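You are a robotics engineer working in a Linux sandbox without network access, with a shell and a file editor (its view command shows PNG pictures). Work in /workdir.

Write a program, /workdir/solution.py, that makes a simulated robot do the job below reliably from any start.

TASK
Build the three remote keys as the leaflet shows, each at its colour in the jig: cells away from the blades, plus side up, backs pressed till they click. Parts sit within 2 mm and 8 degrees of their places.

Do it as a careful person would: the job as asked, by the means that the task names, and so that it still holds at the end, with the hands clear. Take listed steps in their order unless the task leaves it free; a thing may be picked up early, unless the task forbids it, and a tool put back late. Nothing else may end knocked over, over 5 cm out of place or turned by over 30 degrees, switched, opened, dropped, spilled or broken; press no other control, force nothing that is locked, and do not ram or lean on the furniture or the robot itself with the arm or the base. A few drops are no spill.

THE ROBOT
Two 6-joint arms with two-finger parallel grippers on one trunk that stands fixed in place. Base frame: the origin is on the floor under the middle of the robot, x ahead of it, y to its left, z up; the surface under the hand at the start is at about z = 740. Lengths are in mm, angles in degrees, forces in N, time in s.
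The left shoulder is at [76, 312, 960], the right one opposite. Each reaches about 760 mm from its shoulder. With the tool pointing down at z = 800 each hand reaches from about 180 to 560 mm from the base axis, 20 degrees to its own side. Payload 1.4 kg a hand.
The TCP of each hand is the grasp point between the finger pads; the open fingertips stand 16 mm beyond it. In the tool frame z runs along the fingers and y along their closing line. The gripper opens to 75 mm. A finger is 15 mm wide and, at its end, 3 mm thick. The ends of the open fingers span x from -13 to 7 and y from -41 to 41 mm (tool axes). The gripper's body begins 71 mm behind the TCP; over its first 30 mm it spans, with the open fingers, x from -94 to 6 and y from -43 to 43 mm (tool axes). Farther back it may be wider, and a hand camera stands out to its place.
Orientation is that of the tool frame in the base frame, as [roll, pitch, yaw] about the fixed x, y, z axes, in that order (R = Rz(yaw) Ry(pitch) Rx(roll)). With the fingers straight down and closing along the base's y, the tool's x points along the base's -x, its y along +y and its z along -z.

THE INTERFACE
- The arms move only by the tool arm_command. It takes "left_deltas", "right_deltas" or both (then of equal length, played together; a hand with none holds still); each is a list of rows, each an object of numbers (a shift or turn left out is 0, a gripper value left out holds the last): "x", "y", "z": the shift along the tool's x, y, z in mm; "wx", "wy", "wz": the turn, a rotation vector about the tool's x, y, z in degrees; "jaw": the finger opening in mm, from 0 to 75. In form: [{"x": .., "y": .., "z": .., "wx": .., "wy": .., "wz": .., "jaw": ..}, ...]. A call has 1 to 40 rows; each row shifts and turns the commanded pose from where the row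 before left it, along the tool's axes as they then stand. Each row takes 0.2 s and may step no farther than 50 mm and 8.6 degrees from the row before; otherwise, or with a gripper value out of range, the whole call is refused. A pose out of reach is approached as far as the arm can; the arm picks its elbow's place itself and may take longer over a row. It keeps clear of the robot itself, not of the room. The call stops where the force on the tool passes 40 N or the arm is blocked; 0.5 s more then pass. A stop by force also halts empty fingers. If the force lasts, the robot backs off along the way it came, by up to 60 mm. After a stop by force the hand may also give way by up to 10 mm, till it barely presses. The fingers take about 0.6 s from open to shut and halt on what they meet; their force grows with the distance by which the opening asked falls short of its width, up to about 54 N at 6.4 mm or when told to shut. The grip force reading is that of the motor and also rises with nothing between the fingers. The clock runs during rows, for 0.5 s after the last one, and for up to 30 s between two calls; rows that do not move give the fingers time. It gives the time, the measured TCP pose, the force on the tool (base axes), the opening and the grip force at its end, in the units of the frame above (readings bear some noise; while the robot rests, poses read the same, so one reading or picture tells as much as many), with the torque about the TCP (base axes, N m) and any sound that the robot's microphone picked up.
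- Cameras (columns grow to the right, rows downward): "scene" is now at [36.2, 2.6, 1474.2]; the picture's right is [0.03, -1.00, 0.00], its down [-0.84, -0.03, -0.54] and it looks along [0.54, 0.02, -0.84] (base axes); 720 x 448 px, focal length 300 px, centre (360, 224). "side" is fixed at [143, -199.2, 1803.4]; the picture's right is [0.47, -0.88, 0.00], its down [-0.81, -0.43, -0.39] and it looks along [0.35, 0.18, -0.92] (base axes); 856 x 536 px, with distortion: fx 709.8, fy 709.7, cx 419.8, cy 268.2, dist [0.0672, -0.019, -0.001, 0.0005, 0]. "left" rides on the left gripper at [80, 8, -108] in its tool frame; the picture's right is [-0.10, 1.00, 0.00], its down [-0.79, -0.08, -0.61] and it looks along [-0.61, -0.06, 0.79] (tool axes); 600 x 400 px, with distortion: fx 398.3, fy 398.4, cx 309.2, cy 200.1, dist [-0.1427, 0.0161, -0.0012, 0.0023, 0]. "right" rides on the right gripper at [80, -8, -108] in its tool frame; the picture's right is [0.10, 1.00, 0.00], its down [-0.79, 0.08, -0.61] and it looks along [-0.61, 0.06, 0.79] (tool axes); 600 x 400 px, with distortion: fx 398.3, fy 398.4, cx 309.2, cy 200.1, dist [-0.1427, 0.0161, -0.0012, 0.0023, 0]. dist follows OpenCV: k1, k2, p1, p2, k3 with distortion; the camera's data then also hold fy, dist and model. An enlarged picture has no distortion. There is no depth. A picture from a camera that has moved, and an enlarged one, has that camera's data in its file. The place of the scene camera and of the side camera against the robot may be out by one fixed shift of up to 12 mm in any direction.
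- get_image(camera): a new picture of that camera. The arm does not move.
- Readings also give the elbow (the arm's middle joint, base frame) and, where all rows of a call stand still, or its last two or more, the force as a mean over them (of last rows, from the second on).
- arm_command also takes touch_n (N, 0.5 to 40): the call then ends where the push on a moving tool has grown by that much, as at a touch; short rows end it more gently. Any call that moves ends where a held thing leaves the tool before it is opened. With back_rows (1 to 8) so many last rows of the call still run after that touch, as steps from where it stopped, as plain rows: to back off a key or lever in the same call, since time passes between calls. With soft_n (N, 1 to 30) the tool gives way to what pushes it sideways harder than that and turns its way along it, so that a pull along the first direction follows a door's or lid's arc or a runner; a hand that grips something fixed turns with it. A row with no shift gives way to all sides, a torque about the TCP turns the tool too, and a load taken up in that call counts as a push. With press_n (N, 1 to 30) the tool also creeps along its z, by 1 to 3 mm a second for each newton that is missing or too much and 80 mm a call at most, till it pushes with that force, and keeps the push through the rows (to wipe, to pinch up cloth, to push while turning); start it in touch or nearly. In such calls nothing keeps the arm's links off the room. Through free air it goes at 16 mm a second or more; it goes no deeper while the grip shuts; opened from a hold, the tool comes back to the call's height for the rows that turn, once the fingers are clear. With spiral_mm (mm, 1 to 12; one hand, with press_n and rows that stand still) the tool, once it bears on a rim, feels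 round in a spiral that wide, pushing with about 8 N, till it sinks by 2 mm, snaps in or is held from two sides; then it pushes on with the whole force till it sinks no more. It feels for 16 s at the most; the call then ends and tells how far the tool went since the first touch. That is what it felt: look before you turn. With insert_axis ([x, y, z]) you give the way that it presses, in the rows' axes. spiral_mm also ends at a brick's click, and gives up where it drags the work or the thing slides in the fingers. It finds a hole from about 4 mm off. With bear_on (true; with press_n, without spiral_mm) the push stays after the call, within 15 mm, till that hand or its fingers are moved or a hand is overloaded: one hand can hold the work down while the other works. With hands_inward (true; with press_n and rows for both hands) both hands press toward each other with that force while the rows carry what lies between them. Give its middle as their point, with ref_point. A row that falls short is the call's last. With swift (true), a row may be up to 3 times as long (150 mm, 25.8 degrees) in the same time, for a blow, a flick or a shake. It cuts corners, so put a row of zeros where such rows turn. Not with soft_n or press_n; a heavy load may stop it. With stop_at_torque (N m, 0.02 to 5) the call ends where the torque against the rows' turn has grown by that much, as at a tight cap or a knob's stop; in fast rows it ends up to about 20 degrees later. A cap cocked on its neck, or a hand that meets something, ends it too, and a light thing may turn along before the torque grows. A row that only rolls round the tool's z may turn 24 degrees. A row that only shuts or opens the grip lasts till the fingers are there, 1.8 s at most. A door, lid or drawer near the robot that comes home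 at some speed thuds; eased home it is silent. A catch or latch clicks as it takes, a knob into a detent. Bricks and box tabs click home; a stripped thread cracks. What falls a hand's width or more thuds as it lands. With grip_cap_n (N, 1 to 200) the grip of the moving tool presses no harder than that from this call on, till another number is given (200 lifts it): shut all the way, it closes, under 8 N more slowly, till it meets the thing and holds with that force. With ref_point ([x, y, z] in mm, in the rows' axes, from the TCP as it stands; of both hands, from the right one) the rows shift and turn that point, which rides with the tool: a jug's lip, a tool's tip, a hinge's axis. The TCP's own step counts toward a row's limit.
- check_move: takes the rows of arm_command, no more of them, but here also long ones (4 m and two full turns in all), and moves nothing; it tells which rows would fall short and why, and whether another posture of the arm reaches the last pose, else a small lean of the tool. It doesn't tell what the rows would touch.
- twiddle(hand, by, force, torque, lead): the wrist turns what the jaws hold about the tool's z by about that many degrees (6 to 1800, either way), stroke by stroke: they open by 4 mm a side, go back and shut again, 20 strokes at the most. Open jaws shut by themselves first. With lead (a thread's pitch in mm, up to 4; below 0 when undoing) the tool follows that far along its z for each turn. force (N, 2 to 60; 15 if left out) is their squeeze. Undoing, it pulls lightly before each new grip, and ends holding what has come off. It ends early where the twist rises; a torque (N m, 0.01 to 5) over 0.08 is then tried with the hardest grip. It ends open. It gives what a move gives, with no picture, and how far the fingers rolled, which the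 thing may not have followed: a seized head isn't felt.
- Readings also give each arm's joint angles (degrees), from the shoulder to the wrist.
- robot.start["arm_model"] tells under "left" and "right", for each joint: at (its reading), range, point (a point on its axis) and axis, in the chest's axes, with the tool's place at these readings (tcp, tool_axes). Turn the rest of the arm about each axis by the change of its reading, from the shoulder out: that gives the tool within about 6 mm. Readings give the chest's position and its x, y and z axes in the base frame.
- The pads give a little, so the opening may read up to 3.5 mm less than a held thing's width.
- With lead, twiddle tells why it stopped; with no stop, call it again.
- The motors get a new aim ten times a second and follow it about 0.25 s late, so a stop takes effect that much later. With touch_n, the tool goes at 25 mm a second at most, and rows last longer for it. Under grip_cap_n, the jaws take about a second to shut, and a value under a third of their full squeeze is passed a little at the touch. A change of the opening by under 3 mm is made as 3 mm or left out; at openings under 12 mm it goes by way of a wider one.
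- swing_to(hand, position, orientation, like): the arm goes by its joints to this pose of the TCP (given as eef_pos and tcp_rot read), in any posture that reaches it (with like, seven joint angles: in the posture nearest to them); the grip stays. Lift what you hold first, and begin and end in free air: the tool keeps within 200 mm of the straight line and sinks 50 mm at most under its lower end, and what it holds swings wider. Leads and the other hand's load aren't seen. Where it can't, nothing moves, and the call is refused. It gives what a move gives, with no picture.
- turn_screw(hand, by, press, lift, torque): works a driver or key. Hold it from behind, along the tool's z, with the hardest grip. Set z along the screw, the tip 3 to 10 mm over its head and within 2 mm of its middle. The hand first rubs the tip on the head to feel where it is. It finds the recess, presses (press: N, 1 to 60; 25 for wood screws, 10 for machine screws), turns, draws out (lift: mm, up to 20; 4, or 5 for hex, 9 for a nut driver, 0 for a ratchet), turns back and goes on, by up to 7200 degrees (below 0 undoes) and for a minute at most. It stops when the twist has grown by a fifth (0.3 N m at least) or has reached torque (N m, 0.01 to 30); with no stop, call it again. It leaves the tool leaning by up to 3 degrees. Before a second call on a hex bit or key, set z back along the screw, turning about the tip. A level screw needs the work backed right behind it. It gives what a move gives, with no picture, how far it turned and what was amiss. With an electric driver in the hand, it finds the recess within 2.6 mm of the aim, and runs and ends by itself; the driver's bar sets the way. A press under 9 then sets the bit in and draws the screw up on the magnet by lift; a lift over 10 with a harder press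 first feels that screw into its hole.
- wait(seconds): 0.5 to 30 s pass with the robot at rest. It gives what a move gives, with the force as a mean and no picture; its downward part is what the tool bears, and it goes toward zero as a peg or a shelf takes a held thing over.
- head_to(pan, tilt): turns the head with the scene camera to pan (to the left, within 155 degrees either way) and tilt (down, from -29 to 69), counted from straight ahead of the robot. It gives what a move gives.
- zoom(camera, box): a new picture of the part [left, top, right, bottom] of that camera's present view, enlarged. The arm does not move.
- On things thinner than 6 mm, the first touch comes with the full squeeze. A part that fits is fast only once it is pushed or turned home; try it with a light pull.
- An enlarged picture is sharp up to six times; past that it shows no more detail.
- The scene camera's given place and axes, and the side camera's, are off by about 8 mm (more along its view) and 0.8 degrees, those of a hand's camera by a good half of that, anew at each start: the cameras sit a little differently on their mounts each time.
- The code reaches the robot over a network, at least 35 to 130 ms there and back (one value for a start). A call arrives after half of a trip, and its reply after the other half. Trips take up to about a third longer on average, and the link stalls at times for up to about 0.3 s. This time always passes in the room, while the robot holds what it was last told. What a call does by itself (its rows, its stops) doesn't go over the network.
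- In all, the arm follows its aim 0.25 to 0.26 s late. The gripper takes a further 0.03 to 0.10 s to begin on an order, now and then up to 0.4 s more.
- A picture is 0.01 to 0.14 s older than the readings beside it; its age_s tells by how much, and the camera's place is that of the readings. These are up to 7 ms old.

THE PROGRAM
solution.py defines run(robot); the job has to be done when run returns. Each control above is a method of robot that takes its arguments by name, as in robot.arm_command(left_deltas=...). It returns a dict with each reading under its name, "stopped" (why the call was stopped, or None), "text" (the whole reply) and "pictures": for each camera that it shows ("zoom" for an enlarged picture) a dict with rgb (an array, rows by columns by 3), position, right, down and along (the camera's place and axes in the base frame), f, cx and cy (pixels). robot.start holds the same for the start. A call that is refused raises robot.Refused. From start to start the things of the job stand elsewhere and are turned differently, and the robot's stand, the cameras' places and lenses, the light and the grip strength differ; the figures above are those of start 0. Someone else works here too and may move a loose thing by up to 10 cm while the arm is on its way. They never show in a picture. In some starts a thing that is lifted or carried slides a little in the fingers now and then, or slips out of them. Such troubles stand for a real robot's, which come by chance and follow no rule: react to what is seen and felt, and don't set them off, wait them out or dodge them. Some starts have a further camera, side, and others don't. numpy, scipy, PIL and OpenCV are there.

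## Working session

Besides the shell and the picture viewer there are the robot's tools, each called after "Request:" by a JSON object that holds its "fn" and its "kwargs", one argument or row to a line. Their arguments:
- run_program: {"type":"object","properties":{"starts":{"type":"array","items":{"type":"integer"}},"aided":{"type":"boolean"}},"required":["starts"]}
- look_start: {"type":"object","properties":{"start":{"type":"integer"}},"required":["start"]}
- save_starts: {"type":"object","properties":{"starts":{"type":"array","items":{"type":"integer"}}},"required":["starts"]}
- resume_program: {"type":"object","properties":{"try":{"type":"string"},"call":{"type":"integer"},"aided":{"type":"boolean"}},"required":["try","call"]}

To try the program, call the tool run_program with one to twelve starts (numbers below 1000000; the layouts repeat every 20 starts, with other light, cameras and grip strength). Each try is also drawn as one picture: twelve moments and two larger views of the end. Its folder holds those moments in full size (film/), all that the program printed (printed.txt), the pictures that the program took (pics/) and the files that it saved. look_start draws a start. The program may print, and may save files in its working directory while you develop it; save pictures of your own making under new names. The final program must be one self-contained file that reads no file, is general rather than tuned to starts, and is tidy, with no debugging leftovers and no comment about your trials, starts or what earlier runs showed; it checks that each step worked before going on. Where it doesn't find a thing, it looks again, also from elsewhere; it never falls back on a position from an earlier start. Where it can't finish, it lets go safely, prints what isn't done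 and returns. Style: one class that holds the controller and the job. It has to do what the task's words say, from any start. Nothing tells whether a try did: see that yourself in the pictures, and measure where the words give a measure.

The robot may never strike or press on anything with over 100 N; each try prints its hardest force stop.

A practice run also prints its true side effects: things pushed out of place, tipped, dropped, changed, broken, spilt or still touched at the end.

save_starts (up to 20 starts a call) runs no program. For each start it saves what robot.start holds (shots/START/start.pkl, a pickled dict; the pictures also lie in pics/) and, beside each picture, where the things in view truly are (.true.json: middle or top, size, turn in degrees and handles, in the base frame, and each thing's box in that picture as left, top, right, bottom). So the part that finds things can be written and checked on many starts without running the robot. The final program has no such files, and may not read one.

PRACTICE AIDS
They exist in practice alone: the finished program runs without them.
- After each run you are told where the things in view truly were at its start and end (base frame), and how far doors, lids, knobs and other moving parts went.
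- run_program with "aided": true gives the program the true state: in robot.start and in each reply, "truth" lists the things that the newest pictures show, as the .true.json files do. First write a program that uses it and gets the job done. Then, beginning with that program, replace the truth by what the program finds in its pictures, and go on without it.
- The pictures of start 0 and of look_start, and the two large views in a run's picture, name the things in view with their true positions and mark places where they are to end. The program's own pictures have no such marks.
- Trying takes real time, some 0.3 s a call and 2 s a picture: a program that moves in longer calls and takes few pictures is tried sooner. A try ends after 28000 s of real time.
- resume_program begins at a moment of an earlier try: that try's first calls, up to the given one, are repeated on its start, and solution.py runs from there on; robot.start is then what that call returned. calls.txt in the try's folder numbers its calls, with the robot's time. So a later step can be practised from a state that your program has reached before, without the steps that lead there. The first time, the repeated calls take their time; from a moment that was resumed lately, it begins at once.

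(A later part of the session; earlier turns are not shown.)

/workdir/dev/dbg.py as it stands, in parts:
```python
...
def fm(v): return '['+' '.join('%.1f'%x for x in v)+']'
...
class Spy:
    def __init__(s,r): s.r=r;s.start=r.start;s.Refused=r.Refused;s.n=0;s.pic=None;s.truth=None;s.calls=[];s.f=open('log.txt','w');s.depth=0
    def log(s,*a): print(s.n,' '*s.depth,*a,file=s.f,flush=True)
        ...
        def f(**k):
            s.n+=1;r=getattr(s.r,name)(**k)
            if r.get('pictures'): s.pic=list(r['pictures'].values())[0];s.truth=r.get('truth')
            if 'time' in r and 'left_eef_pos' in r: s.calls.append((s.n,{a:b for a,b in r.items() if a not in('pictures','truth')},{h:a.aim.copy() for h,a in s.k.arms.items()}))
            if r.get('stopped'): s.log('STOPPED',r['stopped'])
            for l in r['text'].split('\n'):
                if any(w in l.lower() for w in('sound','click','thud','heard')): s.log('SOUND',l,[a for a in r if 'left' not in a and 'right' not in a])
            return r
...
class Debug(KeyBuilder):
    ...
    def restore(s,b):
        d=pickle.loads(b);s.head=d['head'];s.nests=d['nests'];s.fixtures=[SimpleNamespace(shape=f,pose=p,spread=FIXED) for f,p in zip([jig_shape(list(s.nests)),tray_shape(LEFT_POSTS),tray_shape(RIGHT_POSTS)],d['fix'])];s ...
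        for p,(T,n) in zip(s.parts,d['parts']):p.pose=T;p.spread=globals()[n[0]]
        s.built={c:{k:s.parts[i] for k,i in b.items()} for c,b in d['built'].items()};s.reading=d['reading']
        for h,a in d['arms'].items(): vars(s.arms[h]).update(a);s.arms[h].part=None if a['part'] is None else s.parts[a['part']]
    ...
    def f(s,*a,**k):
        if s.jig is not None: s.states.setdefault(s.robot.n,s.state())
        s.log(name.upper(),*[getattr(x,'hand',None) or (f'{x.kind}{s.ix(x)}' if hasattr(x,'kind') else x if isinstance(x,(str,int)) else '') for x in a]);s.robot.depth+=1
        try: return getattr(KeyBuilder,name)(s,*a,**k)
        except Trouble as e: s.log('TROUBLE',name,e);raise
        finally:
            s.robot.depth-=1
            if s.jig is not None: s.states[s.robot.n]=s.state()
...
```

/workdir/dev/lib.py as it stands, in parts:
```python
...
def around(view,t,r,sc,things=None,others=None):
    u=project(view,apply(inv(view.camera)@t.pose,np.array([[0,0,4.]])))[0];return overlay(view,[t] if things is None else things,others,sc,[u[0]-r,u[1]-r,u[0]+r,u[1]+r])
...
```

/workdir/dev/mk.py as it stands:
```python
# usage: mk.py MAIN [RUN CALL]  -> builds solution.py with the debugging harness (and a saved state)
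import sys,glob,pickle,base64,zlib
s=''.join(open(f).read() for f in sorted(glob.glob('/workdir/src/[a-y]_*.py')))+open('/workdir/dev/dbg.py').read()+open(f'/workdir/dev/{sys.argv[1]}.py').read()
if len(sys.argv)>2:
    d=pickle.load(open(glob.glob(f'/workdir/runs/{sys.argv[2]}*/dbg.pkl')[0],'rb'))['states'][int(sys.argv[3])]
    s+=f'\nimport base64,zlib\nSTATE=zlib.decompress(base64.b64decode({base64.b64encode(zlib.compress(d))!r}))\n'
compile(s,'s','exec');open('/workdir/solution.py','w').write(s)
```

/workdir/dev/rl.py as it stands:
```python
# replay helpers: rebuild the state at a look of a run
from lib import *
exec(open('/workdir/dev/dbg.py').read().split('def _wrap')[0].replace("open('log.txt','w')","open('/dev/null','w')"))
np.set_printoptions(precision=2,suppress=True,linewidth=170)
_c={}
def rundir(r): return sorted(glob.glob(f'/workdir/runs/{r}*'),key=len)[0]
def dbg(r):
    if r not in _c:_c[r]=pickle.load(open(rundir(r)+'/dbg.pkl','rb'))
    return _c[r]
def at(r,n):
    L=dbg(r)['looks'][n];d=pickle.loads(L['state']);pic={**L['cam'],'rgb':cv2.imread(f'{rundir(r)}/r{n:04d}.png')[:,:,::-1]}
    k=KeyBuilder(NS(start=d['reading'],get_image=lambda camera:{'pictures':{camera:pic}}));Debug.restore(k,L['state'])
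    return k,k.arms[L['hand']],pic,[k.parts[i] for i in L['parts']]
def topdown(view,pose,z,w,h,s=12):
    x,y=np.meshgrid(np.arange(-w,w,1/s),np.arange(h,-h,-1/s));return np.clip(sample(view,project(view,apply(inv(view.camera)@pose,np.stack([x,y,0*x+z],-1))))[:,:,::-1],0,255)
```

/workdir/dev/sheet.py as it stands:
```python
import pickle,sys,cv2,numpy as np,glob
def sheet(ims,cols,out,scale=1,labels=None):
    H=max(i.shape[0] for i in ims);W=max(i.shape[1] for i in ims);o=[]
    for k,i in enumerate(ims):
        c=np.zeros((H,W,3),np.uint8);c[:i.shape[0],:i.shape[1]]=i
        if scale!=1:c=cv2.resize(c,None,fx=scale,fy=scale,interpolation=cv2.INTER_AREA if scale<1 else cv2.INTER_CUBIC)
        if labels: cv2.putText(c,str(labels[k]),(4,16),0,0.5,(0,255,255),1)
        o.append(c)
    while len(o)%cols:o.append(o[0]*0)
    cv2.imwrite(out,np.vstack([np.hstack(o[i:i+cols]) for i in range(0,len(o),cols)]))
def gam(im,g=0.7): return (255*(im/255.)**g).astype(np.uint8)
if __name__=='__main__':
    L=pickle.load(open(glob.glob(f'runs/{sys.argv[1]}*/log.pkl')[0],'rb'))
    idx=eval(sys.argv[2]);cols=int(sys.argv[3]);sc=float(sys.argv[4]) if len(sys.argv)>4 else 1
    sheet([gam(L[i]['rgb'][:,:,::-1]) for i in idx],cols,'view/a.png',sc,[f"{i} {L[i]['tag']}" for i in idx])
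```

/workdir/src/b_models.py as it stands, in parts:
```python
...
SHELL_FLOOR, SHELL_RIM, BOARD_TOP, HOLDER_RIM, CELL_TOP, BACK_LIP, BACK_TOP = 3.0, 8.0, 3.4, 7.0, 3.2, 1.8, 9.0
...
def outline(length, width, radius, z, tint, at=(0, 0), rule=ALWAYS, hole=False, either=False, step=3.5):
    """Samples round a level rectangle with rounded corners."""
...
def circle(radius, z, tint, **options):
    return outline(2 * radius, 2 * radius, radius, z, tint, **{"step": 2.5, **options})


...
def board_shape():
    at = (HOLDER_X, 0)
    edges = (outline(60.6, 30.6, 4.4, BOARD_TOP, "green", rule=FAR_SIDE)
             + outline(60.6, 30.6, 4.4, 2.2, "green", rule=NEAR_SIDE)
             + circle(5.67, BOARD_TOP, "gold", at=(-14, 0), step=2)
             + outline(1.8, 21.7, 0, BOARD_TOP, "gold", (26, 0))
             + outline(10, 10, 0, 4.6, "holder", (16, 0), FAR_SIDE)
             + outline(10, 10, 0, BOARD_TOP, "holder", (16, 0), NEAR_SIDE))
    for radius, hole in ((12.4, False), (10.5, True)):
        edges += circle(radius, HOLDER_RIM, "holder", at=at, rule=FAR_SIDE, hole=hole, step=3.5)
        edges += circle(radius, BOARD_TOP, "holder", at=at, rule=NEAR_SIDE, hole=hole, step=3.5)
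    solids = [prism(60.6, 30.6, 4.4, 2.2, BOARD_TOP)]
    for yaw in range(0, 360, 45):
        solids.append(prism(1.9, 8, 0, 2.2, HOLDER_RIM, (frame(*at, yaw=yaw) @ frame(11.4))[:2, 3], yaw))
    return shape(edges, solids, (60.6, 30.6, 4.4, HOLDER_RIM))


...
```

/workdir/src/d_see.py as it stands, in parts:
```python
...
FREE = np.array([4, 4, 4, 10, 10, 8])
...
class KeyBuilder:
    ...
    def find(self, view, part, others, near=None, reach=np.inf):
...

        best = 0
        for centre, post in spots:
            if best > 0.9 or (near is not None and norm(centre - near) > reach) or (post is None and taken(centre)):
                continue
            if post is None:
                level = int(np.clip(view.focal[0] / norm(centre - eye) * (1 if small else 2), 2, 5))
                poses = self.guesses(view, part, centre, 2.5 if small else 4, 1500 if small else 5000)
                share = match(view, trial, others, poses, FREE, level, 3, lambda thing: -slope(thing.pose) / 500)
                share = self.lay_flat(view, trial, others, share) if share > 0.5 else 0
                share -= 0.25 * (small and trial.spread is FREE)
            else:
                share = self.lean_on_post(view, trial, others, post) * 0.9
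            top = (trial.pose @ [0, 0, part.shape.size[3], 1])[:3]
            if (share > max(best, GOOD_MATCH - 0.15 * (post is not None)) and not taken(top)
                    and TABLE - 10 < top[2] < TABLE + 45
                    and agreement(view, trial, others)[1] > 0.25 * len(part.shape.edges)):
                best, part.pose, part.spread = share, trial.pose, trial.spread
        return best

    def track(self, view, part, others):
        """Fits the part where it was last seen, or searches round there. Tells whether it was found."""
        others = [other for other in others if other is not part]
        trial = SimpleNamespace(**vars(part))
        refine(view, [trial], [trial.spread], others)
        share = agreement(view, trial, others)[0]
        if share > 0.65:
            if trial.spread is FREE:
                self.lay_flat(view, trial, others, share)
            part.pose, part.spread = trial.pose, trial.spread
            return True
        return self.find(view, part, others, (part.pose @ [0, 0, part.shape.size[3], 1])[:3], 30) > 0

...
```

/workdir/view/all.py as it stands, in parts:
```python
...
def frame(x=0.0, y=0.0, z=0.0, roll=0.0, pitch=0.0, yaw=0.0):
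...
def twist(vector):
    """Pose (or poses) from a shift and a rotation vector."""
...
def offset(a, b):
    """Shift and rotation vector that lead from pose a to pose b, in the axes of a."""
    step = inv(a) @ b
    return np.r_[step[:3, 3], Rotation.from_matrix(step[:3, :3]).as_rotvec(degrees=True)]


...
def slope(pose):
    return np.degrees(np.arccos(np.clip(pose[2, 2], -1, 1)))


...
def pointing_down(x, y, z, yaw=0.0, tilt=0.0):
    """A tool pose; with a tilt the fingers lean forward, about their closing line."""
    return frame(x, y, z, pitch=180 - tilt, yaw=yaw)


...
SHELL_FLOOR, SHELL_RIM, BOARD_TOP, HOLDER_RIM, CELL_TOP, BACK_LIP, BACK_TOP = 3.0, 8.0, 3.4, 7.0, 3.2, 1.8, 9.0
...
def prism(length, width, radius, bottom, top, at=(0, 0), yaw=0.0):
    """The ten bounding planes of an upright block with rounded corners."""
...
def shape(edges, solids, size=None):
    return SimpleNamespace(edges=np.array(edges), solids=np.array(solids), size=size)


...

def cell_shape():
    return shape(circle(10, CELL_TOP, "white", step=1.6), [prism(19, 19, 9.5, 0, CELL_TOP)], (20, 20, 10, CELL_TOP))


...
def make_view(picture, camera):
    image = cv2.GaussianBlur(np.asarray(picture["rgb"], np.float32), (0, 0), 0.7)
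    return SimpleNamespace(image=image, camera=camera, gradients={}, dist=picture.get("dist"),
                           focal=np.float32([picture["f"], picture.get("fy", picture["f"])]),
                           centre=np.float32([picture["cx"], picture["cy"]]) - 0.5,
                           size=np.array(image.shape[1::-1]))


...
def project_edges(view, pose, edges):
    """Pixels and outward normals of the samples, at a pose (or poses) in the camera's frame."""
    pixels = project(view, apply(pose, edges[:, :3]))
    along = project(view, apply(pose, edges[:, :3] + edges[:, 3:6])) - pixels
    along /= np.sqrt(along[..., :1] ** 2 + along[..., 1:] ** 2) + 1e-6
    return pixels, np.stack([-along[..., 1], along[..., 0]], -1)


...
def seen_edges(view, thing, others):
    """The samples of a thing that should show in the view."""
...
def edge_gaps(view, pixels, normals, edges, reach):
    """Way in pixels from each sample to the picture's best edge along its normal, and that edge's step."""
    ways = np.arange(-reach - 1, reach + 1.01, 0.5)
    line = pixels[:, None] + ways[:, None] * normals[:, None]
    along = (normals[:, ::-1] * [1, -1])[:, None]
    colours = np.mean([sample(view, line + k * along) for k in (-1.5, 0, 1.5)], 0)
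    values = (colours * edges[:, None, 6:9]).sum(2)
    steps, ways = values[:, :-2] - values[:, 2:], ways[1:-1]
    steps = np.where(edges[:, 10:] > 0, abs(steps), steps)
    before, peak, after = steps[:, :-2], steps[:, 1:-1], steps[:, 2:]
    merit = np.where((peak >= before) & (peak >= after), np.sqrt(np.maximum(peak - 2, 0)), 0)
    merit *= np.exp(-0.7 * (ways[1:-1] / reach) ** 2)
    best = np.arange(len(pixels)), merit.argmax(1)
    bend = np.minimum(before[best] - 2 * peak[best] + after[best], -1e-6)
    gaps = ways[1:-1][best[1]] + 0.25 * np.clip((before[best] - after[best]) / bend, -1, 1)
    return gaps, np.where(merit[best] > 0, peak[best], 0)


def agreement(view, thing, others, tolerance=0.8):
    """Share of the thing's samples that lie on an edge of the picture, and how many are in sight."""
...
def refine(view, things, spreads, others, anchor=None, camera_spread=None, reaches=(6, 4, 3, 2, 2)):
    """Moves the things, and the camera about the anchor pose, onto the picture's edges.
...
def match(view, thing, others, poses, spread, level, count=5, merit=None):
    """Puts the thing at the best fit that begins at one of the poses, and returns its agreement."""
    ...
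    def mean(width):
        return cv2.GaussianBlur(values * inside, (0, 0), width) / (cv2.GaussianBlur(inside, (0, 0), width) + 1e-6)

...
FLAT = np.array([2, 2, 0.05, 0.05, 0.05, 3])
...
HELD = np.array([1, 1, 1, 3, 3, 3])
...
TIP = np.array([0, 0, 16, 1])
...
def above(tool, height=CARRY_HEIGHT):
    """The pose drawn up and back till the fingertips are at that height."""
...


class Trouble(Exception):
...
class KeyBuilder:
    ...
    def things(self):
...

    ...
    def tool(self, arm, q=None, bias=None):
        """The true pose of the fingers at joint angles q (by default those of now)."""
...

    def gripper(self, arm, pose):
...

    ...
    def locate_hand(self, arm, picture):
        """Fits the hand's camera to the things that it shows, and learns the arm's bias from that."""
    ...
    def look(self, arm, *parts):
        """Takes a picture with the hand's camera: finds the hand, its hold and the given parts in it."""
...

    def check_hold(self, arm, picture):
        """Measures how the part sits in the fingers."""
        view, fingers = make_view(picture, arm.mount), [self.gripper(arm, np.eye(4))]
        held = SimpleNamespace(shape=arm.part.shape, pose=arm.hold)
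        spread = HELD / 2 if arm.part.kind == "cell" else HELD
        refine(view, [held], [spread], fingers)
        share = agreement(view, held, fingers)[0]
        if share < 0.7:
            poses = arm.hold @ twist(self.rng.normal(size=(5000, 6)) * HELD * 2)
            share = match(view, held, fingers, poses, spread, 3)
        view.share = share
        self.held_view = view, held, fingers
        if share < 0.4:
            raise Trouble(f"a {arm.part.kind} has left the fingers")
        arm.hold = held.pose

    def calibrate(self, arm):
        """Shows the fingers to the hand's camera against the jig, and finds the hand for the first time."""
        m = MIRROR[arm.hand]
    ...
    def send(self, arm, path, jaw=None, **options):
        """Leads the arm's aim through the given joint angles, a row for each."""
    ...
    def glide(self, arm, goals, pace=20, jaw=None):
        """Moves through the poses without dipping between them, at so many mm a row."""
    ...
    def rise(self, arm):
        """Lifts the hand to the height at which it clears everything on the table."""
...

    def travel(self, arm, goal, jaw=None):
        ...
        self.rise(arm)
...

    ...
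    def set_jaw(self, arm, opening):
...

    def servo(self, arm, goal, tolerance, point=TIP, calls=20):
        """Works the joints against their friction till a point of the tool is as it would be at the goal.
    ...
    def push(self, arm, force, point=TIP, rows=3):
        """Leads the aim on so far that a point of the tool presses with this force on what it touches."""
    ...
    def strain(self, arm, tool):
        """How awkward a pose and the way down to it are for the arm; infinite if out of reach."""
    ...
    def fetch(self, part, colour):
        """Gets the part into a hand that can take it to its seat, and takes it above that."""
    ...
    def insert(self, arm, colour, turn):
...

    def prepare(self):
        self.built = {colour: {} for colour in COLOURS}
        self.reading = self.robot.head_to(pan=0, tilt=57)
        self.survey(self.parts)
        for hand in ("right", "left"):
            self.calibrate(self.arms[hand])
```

View /workdir/view/a.png

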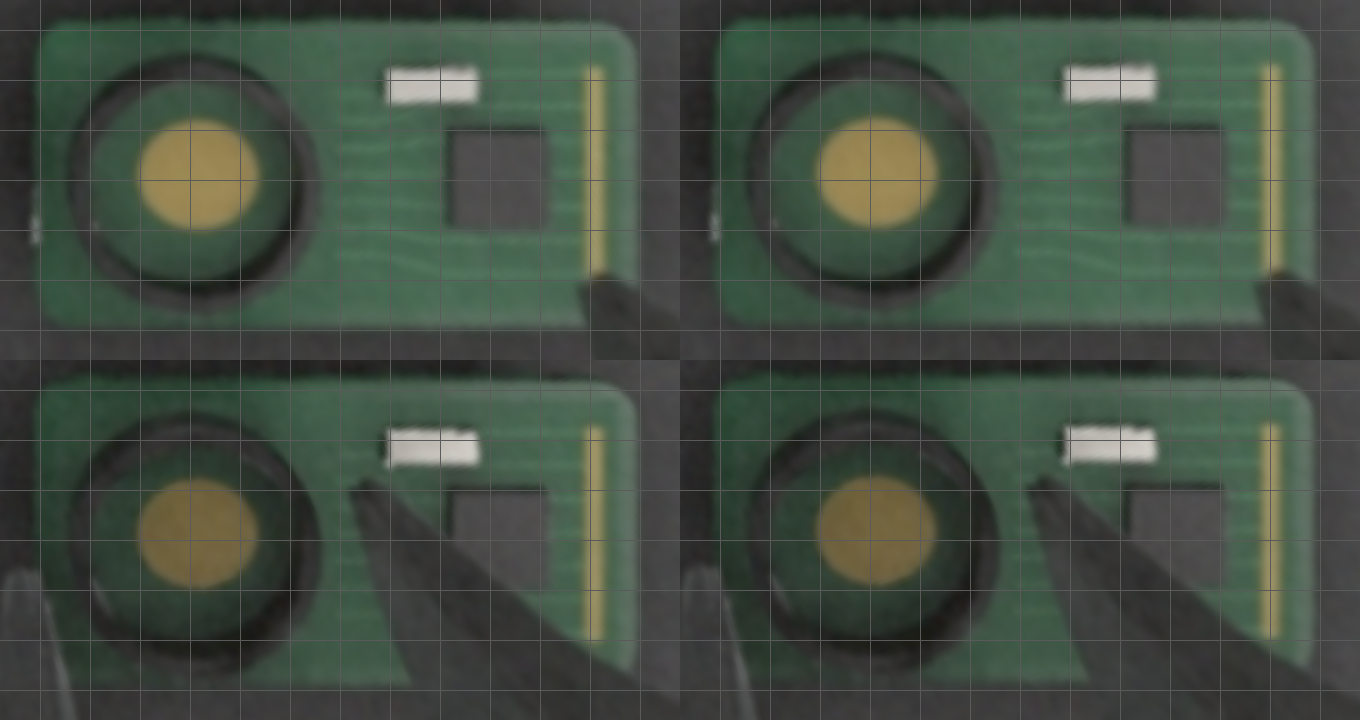

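```bash
cd /workdir && export OMP_NUM_THREADS=1 && python3 - <<'E'
import re
s=open('src/b_models.py').read()
s=s.replace('''             + circle(5.67, BOARD_TOP, "gold", at=(-14, 0), step=2)
''','''             + outline(12, 10.9, 5.45, BOARD_TOP, "gold", (-14, 0), step=2)
             + outline(9.2, 3.5, 0, 4.7, "white", (9.2, 9.5), step=1.7)
''')
open('src/b_models.py','w').write(s)
E
cd dev && cat > x.py <<'E'
from rl import *
ims=[]
for n in (58,60,63,66):
    k,arm,pic,P=at('013',n);v=k.locate_hand(arm,pic);ot=k.things()+[k.gripper(arm,k.tool(arm))];refine(v,P,[FLAT],ot)
    e=seen_edges(v,P[0],ot);g,s=edge_gaps(v,*project_edges(v,inv(v.camera)@P[0].pose,e),e,3)
    r=np.hypot(e[:,0]+15,e[:,1]);print(n,agreement(v,P[0],ot))
    for nm,m in dict(outfar=(abs(r-12.4)<.05)&(e[:,2]==7),outnear=(abs(r-12.4)<.05)&(e[:,2]==3.4),infar=(abs(r-10.5)<.05)&(e[:,2]==7),innear=(abs(r-10.5)<.05)&(e[:,2]==3.4),cr=e[:,2]==4.7).items(): print('  ',nm,g[m].round(1),s[m].mean().round(1))
    ims.append(around(v,P[0],100,3.4,None,ot)[100:-100])
sheet(ims,2,'/workdir/view/a.png',1)
E
python3 x.py
```

```text
58 (0.8921182398712934, 144)
   outfar [ 0.1 -0.3 -0.  -0.  -0.1 -0.1 -0.6 -0.5 -0.4  0.1 -0.1  0.1 -0.3] 4.8
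   outnear [-0.3 -0.5 -0.8 -0.4 -0.1 -0.5  0.1 -0.5 -1.  -0.7 -0.2] 3.4
   infar [-0.1  0.3 -0.3  0.2 -0.  -0.4 -0.1  0.3 -0. ] 3.5
   innear [-2.8 -2.8  0.3 -0.3 -0.3  0.1  0.6 -0.3 -0.1 -0.3  0.5] 2.1
   cr [-0.4 -0.4 -0.5 -0.4 -0.4 -0.6 -0.4 -0.1 -0.  -0.1 -0.4 -0.5 -0.4 -0.5] 85.8
60 (0.8212386789832842, 137)
   outfar [-0.1  0.1 -0.2  0.   0.1  0.2 -2.8 -0.7 -0.1  0.1 -0.   0.1  0. ] 4.1
   outnear [-0.4 -0.5 -0.2 -0.1 -0.2 -0.3 -0.4 -0.1 -2.8 -1.5 -0.5] 3.0
   infar [-2.8  0.   0.1  0.   0.  -0.5  0.2  0.2  0.3] 2.8
   innear [-2.8 -2.8 -0.4 -1.4 -2.8 -2.8  0.   0.1 -0.  -2.8 -2.9] 1.2
   cr [-0.4 -0.5 -0.2 -0.4 -0.1 -0.8 -0.8 -0.3 -0.2 -0.  -0.2 -0.4 -0.3 -0.4] 101.2
63 (0.686100759210923, 134)
   outfar [-0.1  0.1 -2.8  0.4  0.1 -2.8 -2.8 -2.8 -0.4  0.1  0.6  0.1 -0.2] 2.4
   outnear [-0.5 -1.   0.8  0.1 -0.  -0.3  0.   0.1 -2.8 -1.3 -1.1] 2.4
   infar [-2.8 -2.8 -0.1 -0.4  0.5 -0.3 -0.   0.3 -2.8] 1.6
   innear [-2.8 -2.8 -2.8 -2.8 -3.2 -3.2 -3.2 -2.8 -2.8 -3.2 -2.8] 0.0
   cr [-0.3 -0.5 -0.8 -0.4 -0.4 -0.3 -0.4 -0.4 -0.1  0.1 -0.3 -0.3 -0.2 -0.3] 89.1
66 (0.5794316936204522, 130)
   outfar [-2.8 -2.8 -2.8 -2.8 -2.8 -2.8 -2.8 -2.8 -3.2 -2.8 -0.2 -2.8 -2.8] 0.2
   outnear [-2.8 -1.5  0.4  0.3  0.2  0.1  0.5 -0.3 -2.8 -2.8 -2.8] 1.7
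   infar [-2.8 -2.8 -2.8 -2.8 -2.8 -2.8  0.4  0.2 -2.8] 0.5
   innear [-2.8 -3.2 -2.8 -2.8 -3.2 -2.8 -2.8 -2.8 -3.2 -3.2 -3.2] 0.0
   cr [-0.5 -0.3 -0.4 -0.2 -0.5 -0.4 -0.4 -0.3 -0.2 -0.2 -0.4 -0.2 -0.3 -0.3] 97.6
```

View /workdir/view/a.png

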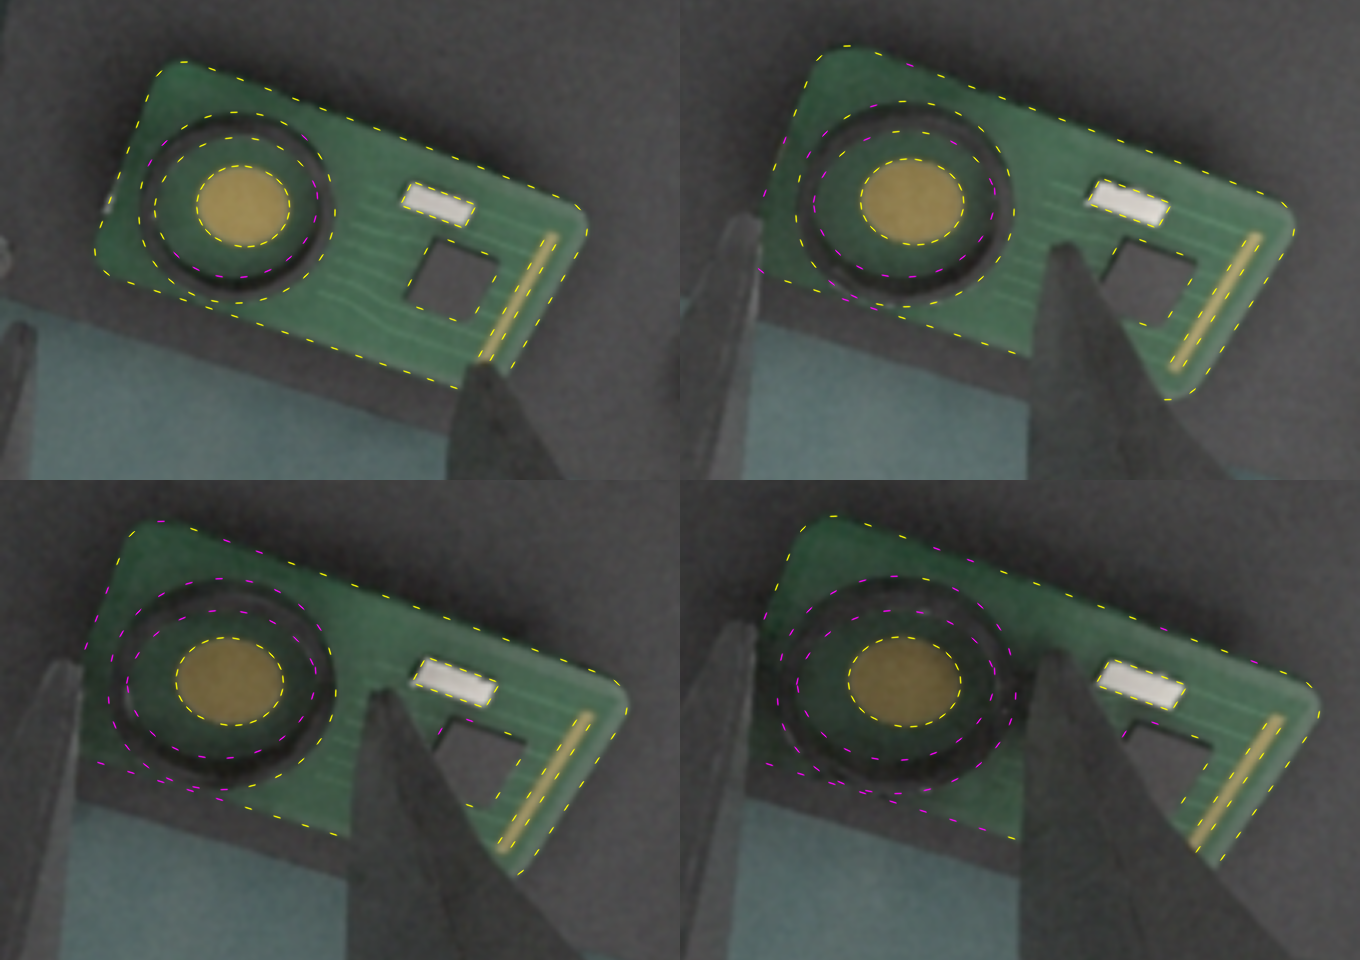

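```bash
cd /workdir && export OMP_NUM_THREADS=1 && python3 - <<'E'
s=open('src/b_models.py').read()
s=s.replace('outline(9.2, 3.5, 0, 4.7, "white", (9.2, 9.5), step=1.7)','outline(9, 3.2, 0, 4.7, "white", (9.2, 9.5), step=1.5)').replace('hole=hole, step=3.5)','hole=hole, step=7)')
open('src/b_models.py','w').write(s)
s=open('src/d_see.py').read()
s=s.replace('''        if share > 0.65:
            if trial''','''        if share > (0.5 if norm(offset(part.pose, trial.pose)) < 1 else 0.65):
            if trial''')
s=s.replace('''                share = match(view, trial, others, poses, FREE, level, 3, lambda thing: -slope(thing.pose) / 500)
''','''                share = match(view, trial, others, poses, FREE, level, 3, lambda thing: -slope(thing.pose) / 500)
                if part.kind in ("shell", "board") and share > 0.3:
                    share = match(view, trial, others, trial.pose @ [frame(), frame(yaw=180)], FREE, 2)
''')
open('src/d_see.py','w').write(s)
E
cd dev; python3 t3.py 19 5; cat > m2.py <<'E'
def main(k):
    k.restore(STATE)
    for i in (3,9,7):
        arm,turn=k.fetch(k.parts[i],'white');k.insert(arm,'white',turn)
E
python3 mk.py m2 013 55
```

```text
19 True [0.93 0.93 0.83] [508.63   2.74   5.76] [array([ 24.88, 244.89,   0.03]), array([  25.01, -244.81,   -0.01])] ['red', 'white', 'blue']
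  t 1.8 4.6 q [1.   0.98 1.   0.88 0.86 0.85 0.98 1.   0.99 0.97 0.99 0.88] shift [-19.11  10.2 ] scale 1.0004
     back white [-1.07 -0.07  1.68] 12 12 False
     cell white [ 0.37 -0.09  0.27] 56 52 FalseTraceback (most recent call last):
  File "/workdir/dev/t3.py", line 18, in <module>
    k.robot=None;pickle.dump({n:getattr(k,n) for n in('fixtures','parts','head','jig','nests')},open(f'view/world{r}.pkl','wb'))
                                                                                                ~~~~^^^^^^^^^^^^^^^^^^^^^^^^^^^
FileNotFoundError: [Errno 2] No such file or directory: 'view/world19.pkl'
```

```bash
cd /workdir && sed -n 52,58p runs/013_start15/calls.txt | cut -c1-200
```

```text
52 53.2 s get_image
53 54.8 s arm_command
54 57.0 s arm_command
55 57.1 s get_image
56 61.2 s arm_command
57 64.8 s arm_command
58 64.9 s get_image
```

Request:
{"fn": "resume_program", "kwargs": {
  "try": "013_start15",
  "call": 55,
  "aided": true
}}

```text
start 15: the program ran to its end; ended at 121 s after 59 calls; force stops 0; side effects: fob cell is still touched; picture: runs/014_start15/film.png
truly, at the start (base frame, mm): key shell middle [453.0, 273.0, 759.0], turned -88.0 degrees; circuit board middle [447.0, -151.0, 759.0], turned -89.0 degrees; coin cell middle [554.0, 324.0, 748.0], turned -87.0 degrees; key shell middle [470.0, 206.0, 759.0], turned -95.0 degrees; circuit board middle [448.0, -215.0, 759.0], turned -89.0 degrees; coin cell middle [536.0, 264.0, 748.0], turned -96.0 degrees; key shell middle [470.0, 337.0, 759.0], turned -83.0 degrees; circuit board middle [449.0, -279.0, 759.0], turned -89.0 degrees; coin cell middle [553.0, 213.0, 757.0], turned -89.0 degrees; key back middle [493.0, -366.0, 744.0], turned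 -97.0 degrees; key back middle [537.0, -150.0, 754.0], turned -89.0 degrees; key back middle [538.0, -214.0, 754.0], turned -89.0 degrees
truly, at the end (base frame, mm): key shell middle [453.0, 273.0, 759.0], turned -88.0 degrees; circuit board middle [447.0, -151.0, 759.0], turned -89.0 degrees; coin cell middle [554.0, 324.0, 748.0], turned -87.0 degrees; key shell middle [484.0, 31.0, 756.0], turned -89.0 degrees; circuit board middle [448.0, -215.0, 759.0], turned -89.0 degrees; coin cell middle [450.0, 33.0, 802.0], turned -123.0 degrees; key shell middle [470.0, 337.0, 759.0], turned -83.0 degrees; circuit board middle [464.0, 31.0, 759.0], turned -90.0 degrees; coin cell middle [553.0, 213.0, 757.0], turned -89.0 degrees; key back middle [493.0, -366.0, 744.0], turned -97.0 degrees; key back middle [537.0, -150.0, 754.0], turned -89.0 degrees; key back middle [538.0, -214.0, 754.0], turned -89.0 degrees; leaflet middle [748.0, -58.0, 873.0], turned -78.0 degrees
rm,'white',turn)
                                         ~~~~~~~~^^^^^^^^^^^^^^^^^^
  File "solution.py", line 1171, in f
    try: return getattr(KeyBuilder,name)(s,*a,**k)
                ~~~~~~~~~~~~~~~~~~~~~~~~^^^^^^^^^^
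  File "solution.py", line 1086, in insert
    self.look(arm)
    ~~~~~~~~~^^^^^
  File "solution.py", line 1144, in look
    try: return super().look(arm,*parts,**k)
                ~~~~~~~~~~~~^^^^^^^^^^^^^^^^
  File "solution.py", line 765, in look
    self.check_hold(arm, picture)
    ~~~~~~~~~~~~~~~^^^^^^^^^^^^^^
  File "solution.py", line 789, in check_hold
    raise Trouble(f"a {arm.part.kind} has left the fingers")
<run_path>.Trouble: a cell has left the fingers
```

```bash
cd /workdir && grep -v '^ \|^Trace\|^<run' runs/014_start15/log.txt; cd dev && cat > ov.py <<'E'
import sys,glob,cv2
from sheet import *
r=sorted(glob.glob(f'/workdir/runs/{sys.argv[1]}*'),key=len)[0];A=sorted(int(f[-8:-4]) for f in glob.glob(r+'/o[0-9]*.jpg'))
def B(a,b): return [n for n in A if a<=n<=b]
N=eval(sys.argv[2]);cols=int(sys.argv[3]) if len(sys.argv)>3 else 3;mode=sys.argv[4] if len(sys.argv)>4 else 'o'
def get(n):
    if mode=='r':return gam(cv2.resize(cv2.imread(f'{r}/r{n:04d}.png'),None,fx=1.5,fy=1.5,interpolation=cv2.INTER_CUBIC))[30:390,230:690]
    if mode=='z':return gam(cv2.resize(cv2.imread(f'{r}/r{n:04d}.png')[90:230,220:400],None,fx=2.5,fy=2.5,interpolation=cv2.INTER_CUBIC))
    im=cv2.imread(f'{r}/o{n:04d}.jpg');return im[30:390,230:690] if mode=='o' else im[110:350,310:610] if mode=='s' else cv2.resize(im,(600,400),interpolation=cv2.INTER_AREA)
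sheet([get(n) for n in N],cols,'/workdir/view/a.png',1,list(N))
E
python3 ov.py 014 "A[-9:]" 3 o
```

```text
0  PICK board3 
0   plan 43 right turn 0 tool [434.3 -280.9 774.9 0.0 -0.0 -74.6] w 24.8 0.4s
3   look r cam 0.84/291/2 jump 4.5 1.7 board 0.93 [448.7 -280.9 755.0 0.0 -0.0 0.4]F
5   look r cam 0.84/285/1 jump 0.8 0.3 board 0.84 [449.0 -280.9 755.0 0.0 -0.0 0.3]F
6   servo 1 left [-1.2 0.4 0.3 0.3 0.2 0.1] F [0.5 -0.4 1.7]
7   look r cam 0.83/283/1 jump 0.2 0.1 board 0.79 [449.1 -280.9 755.0 0.0 -0.0 0.2]F
8   servo 1 left [-0.5 -0.6 0.4 0.3 0.3 -0.0] F [-1.2 -0.4 1.3]
9   look r cam 0.81/276/1 jump 0.8 0.1 board 0.69 [449.2 -281.0 755.0 0.0 -0.0 0.3]F
9   servo 0 left [-0.5 0.3 0.5 0.3 0.3 -0.0] F [-1.2 -0.4 1.3]
10   jaw 21.8 23.5 16.2
12   look r cam 0.85/157/1 jump 0.6 0.2 held 0.70 [4.4 14.5 -20.3 -0.0 -0.4 75.2] at [449.6 -281.2 790.9 0.4 -0.3 0.4]
13  INSERT right white 0
14   look r cam 0.91/272/1 jump 4.8 1.0 held 0.68 [5.1 14.7 -21.1 -1.3 -1.0 75.1] at [466.3 26.4 790.3 -1.9 -0.5 0.8]
16   look r cam 0.81/223/1 jump 1.9 0.4 held 0.68 [4.3 14.5 -20.2 0.4 -0.4 75.1] at [462.9 31.0 771.4 1.1 0.9 0.8]
24   servo 8 left [-0.1 0.3 -0.1 -0.2 -0.0 0.2] F [-3.9 -3.2 0.9]
25   look r cam 0.84/227/1 jump 0.7 0.2 held 0.69 [4.5 14.5 -20.4 0.9 -0.5 75.4] at [467.4 28.5 761.4 0.5 -0.1 0.9]
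26   servo 1 left [-0.3 0.2 -1.3 0.2 -0.1 -0.1] F [-4.9 -3.9 0.4]
27   look r cam 0.83/221/1 jump 1.6 0.2 held 0.69 [4.7 14.6 -20.7 0.7 -0.8 75.5] at [468.0 27.5 760.8 0.0 -0.5 0.5]
28   servo 1 left [0.1 0.4 -0.8 0.5 -0.2 0.0] F [-1.5 -0.7 1.2]
29   look r cam 0.84/225/1 jump 0.6 0.2 held 0.71 [4.6 14.5 -20.4 -0.3 -0.3 75.0] at [466.6 28.3 761.4 -0.6 0.4 -0.1]
37   servo 8 left [-0.3 -0.3 0.3 -0.4 -0.0 -0.1] F [-2.8 -2.9 0.3]
38   look r cam 0.87/234/1 jump 0.4 0.1 held 0.70 [5.1 14.8 -21.2 0.6 -1.5 75.7] at [466.9 28.2 754.8 0.6 -1.1 1.2]
39   servo 1 left [0.4 -0.0 -0.5 0.2 -0.4 0.3] F [-5.2 -4.3 0.9]
40   look r cam 0.88/234/1 jump 0.4 0.1 held 0.60 [5.3 14.8 -21.3 -0.1 -1.5 75.6] at [467.6 28.2 754.7 -0.5 -0.5 0.7]
40   LET_GO right 
41    jaw 26.3 26.6 0.0
43   look r cam 0.90/290/1 jump 0.7 0.1 board 0.89 [467.3 28.9 754.4 0.3 -0.5 0.4]
43  PICK cell9 
43   plan 16 left turn 75 tool [540.0 260.9 762.2 0.0 0.0 53.0] w 20 1.0s
46   look l cam 0.97/337/1 jump 4.9 0.8 cell 1.00 [540.1 260.8 746.0 0.0 -0.0 103.0]F
48   look l cam 0.94/284/1 jump 2.4 0.2 cell 0.99 [540.1 261.0 746.0 0.0 -0.0 103.0]F
50   servo 2 left [-1.2 -1.1 1.0 0.1 0.0 -0.2] F [-8.0 0.6 0.0]
51   look l cam 0.95/273/1 jump 1.9 0.2 cell 0.98 [540.1 260.7 746.0 -0.0 -0.0 103.0]F
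53   servo 2 left [0.3 0.5 0.3 -0.0 -0.2 -0.0] F [-7.3 0.0 1.4]
54   look l cam 0.93/250/1 jump 1.2 0.2 cell 0.90 [540.0 260.8 746.0 -0.0 -0.0 103.0]F
54   servo 0 left [1.4 1.0 0.7 0.0 -0.4 0.0] F [-7.3 0.0 1.4]
55   jaw 17.0 18.8 20.9
57   look l cam 0.92/274/1 jump 2.8 0.3 held 0.82 [-1.6 0.2 -16.9 0.7 -0.3 50.0] at [538.4 260.9 792.2 0.7 -0.3 103.0]
58  INSERT left white 75
59   look l held 0.39 [-4.8 1.7 -16.7 16.0 -1.5 53.4] at [538.4 260.9 792.2 0.7 -0.3 103.0]
59   TROUBLE insert a cell has left the fingers
59  Traceback (most recent call last):
```

View /workdir/view/a.png

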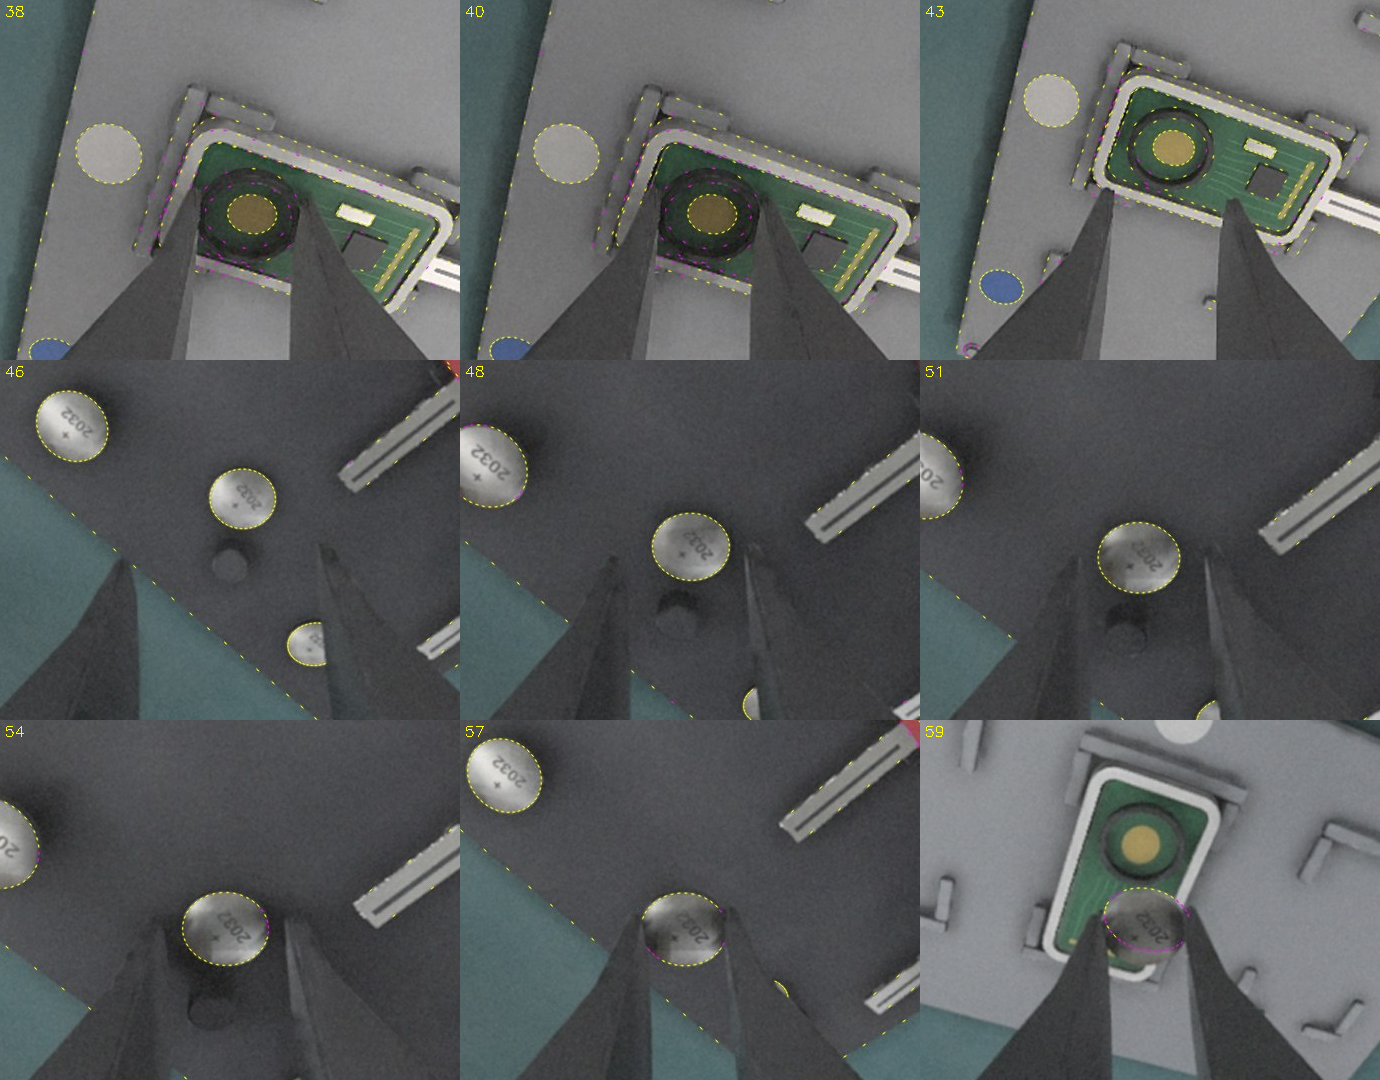

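```bash
cd /workdir && export OMP_NUM_THREADS=1 && cat > dev/ed.py <<'E'
import glob
def rep(a,b,n=1):
    hits=[f for f in sorted(glob.glob('/workdir/src/*.py')) if a in open(f).read()]
    assert sum(open(f).read().count(a) for f in hits)==n,(a[:60],hits)
    for f in hits:
        s=open(f).read();open(f,'w').write(s.replace(a,b))
def put(name,text):
    "replace a function or method"
    import re
    for f in sorted(glob.glob('/workdir/src/*.py')):
        s=open(f).read();m=re.search(r'^( *)def '+name+r'\(',s,re.M)
        if m:
            ind=len(m.group(1));e=re.search(r'\n\n+(?= {0,%d}\S)'%ind,s[m.start():]);end=m.start()+e.start() if e else len(s.rstrip('\n'))
            open(f,'w').write(s[:m.start()]+text.strip('\n')+s[end:] if text.strip() else s[:m.start()].rstrip('\n')+s[end:]);return
    raise KeyError(name)
def add(f,text): 
    f=glob.glob(f'/workdir/src/{f}_*.py')[0];s=open(f).read();open(f,'w').write(s.rstrip('\n')+'\n\n'+text.strip('\n')+'\n\n')
E
cd dev && python3 - <<'E'
from ed import *
rep('''    values = (colours * edges[:, None, 6:9]).sum(2)
    steps, ways = values[:, :-2] - values[:, 2:], ways[1:-1]
    steps = np.where(edges[:, 10:] > 0, abs(steps), steps)
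''','''    changes, ways = colours[:, :-2] - colours[:, 2:], ways[1:-1]
    steps = np.where(edges[:, 10:] > 0, norm(changes, axis=2) - 1, (changes * edges[:, None, 6:9]).sum(2))
''')
put('cell_shape','''
def cell_shape(dim=False):
    """A cell mirrors its surroundings: it is bright, but under the hand it may be dim."""
    edges = circle(10, CELL_TOP, "white", step=1.6, either=dim)
    return shape(edges, [prism(19, 19, 9.5, 0, CELL_TOP)], (20, 20, 10, CELL_TOP))
''')
put('check_hold','''
    def check_hold(self, arm, picture):
        """Measures how the part sits in the fingers."""
        if self.reading[arm.hand + "_opening"] < arm.jaw + 0.7:
            raise Trouble(f"a {arm.part.kind} has left the fingers")
        view, fingers = make_view(picture, arm.mount), [self.gripper(arm, np.eye(4))]
        small = arm.part.kind == "cell"
        held = SimpleNamespace(shape=cell_shape(dim=True) if small else arm.part.shape, pose=arm.hold)
        refine(view, [held], [HELD / 6], fingers, reaches=(3, 2, 2))
        share, arm.hold = agreement(view, held, fingers)[0], held.pose
        if share < 0.85:
            poses = arm.hold @ twist(self.rng.normal(size=(3000, 6)) * HELD * (2 if share < 0.5 else 0.7))
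            if match(view, held, fingers, poses, HELD / (2 if small else 1), 2, 3) > max(share + (0.2 if small else 0.06), 0.45):
                arm.hold = held.pose
        held.pose = arm.hold
        view.share = agreement(view, held, fingers)[0]
        self.held_view = view, held, fingers
''')
rep('''    def prepare(self):''','''    def press(self, arm, part, limit):
        """Presses on the middle of a part with the shut fingers, harder and harder. Tells whether it clicked."""
        x, y, z, _ = part.pose @ [0, 0, BOARD_TOP if part.kind == "board" else part.shape.size[3], 1]
        poses = [pointing_down(x, y, z, yaw, tilt) @ frame(5.2 * (tilt > 0), 0, -TIP[2])
                 for yaw in range(-90, 91, 15) for tilt in range(0, 46, 5)]
        tool = min(poses, key=lambda pose: self.strain(arm, pose))
        point = inv(tool) @ [x, y, z, 1]
        self.travel(arm, above(frame(z=10) @ tool), 0)
        self.glide(arm, [frame(z=12) @ tool], 10)
        self.look(arm)
        self.servo(arm, frame(z=4) @ tool, [1.5, 1.5, 1.5, 3, 3, 5], point)
        start = arm.aim
        for force in range(4, limit + 1, 4):
            self.push(arm, [0, 0, -force], point)
            self.log("push", force, fm(self.reading[arm.hand + "_ft_force"]), fm(offset(tool, self.tool(arm))))
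        self.look(arm)
        self.send(arm, np.linspace(arm.aim, start, 6)[1:])
        self.rise(arm)

    def prepare(self):''')
E
cat > m2.py <<'E'
def main(k):
    k.restore(STATE)
    for i in (9,7):
        arm,turn=k.fetch(k.parts[i],'white');k.insert(arm,'white',turn)
        k.press(arm,k.parts[i],28);k.set_jaw(arm,60);k.look(arm,k.parts[i])
E
python3 mk.py m2 014 43; sed -n '1,3p;42,44p;97,99p' ../runs/014_start15/calls.txt
```

```text
1 1.2 s head_to
2 2.8 s arm_command
3 5.8 s arm_command
42 47.1 s arm_command
43 47.9 s arm_command
44 48.7 s arm_command
97 98.5 s arm_command
98 98.6 s get_image
99 104.9 s arm_command
```

```bash
cd /workdir && wc -l runs/014_start15/calls.txt; tail -18 runs/014_start15/calls.txt | tr '\n' ';'
```

```text
114 runs/014_start15/calls.txt
97 98.5 s arm_command;98 98.6 s get_image;99 104.9 s arm_command;100 108.1 s arm_command;101 108.2 s get_image;102 109.7 s arm_command;103 109.8 s get_image;104 110.8 s arm_command;105 111.6 s arm_command;106 111.7 s get_image;107 112.6 s arm_command;108 113.4 s arm_command;109 113.5 s get_image;110 115.2 s arm_command;111 117.6 s arm_command;112 117.8 s get_image;113 121.3 s arm_command;114 121.4 s get_image;
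```

```bash
cd /workdir/dev && sed -i "s|    s+=f'\\\\nimport base64|    s+=f'\\\\nN0={sys.argv[-1]}\\\\nimport base64|" mk.py && sed -i "s|s.n=0;s.pic|s.n=globals().get('N0',0);s.pic|" dbg.py && python3 mk.py m2 014 43 98 && grep -n "^N0" ../solution.py
```

```text
1211:N0=98
```

Request:
{"fn": "resume_program", "kwargs": {
  "try": "014_start15",
  "call": 98,
  "aided": true
}}

```text
start 15: the program ran to its end; ended at 249 s after 153 calls; force stops 0; side effects: none; picture: runs/015_start15/film.png
truly, at the start (base frame, mm): key shell middle [453.0, 273.0, 759.0], turned -88.0 degrees; circuit board middle [447.0, -151.0, 759.0], turned -89.0 degrees; coin cell middle [554.0, 324.0, 748.0], turned -87.0 degrees; key shell middle [470.0, 206.0, 759.0], turned -95.0 degrees; circuit board middle [448.0, -215.0, 759.0], turned -89.0 degrees; coin cell middle [536.0, 264.0, 748.0], turned -96.0 degrees; key shell middle [470.0, 337.0, 759.0], turned -83.0 degrees; circuit board middle [449.0, -279.0, 759.0], turned -89.0 degrees; coin cell middle [553.0, 213.0, 757.0], turned -89.0 degrees; key back middle [493.0, -366.0, 744.0], turned -97.0 degrees; key back middle [537.0, -150.0, 754.0], turned -89.0 degrees; key back middle [538.0, -214.0, 754.0], turned -89.0 degrees
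truly, at the end (base frame, mm): key shell middle [453.0, 273.0, 759.0], turned -88.0 degrees; circuit board middle [447.0, -151.0, 759.0], turned -89.0 degrees; coin cell middle [554.0, 324.0, 748.0], turned -87.0 degrees; key shell middle [485.0, 31.0, 756.0], turned -89.0 degrees; circuit board middle [448.0, -215.0, 759.0], turned -89.0 degrees; coin cell middle [450.0, 30.0, 760.0], turned -120.0 degrees; key shell middle [470.0, 337.0, 759.0], turned -83.0 degrees; circuit board middle [465.0, 30.0, 759.0], turned -90.0 degrees; coin cell middle [553.0, 213.0, 757.0], turned -89.0 degrees; key back middle [493.0, -366.0, 744.0], turned -97.0 degrees; key back middle [465.0, 31.0, 763.0], turned -89.0 degrees; key back middle [538.0, -214.0, 754.0], turned -89.0 degrees; leaflet middle [748.0, -58.0, 873.0], turned -78.0 degrees
```

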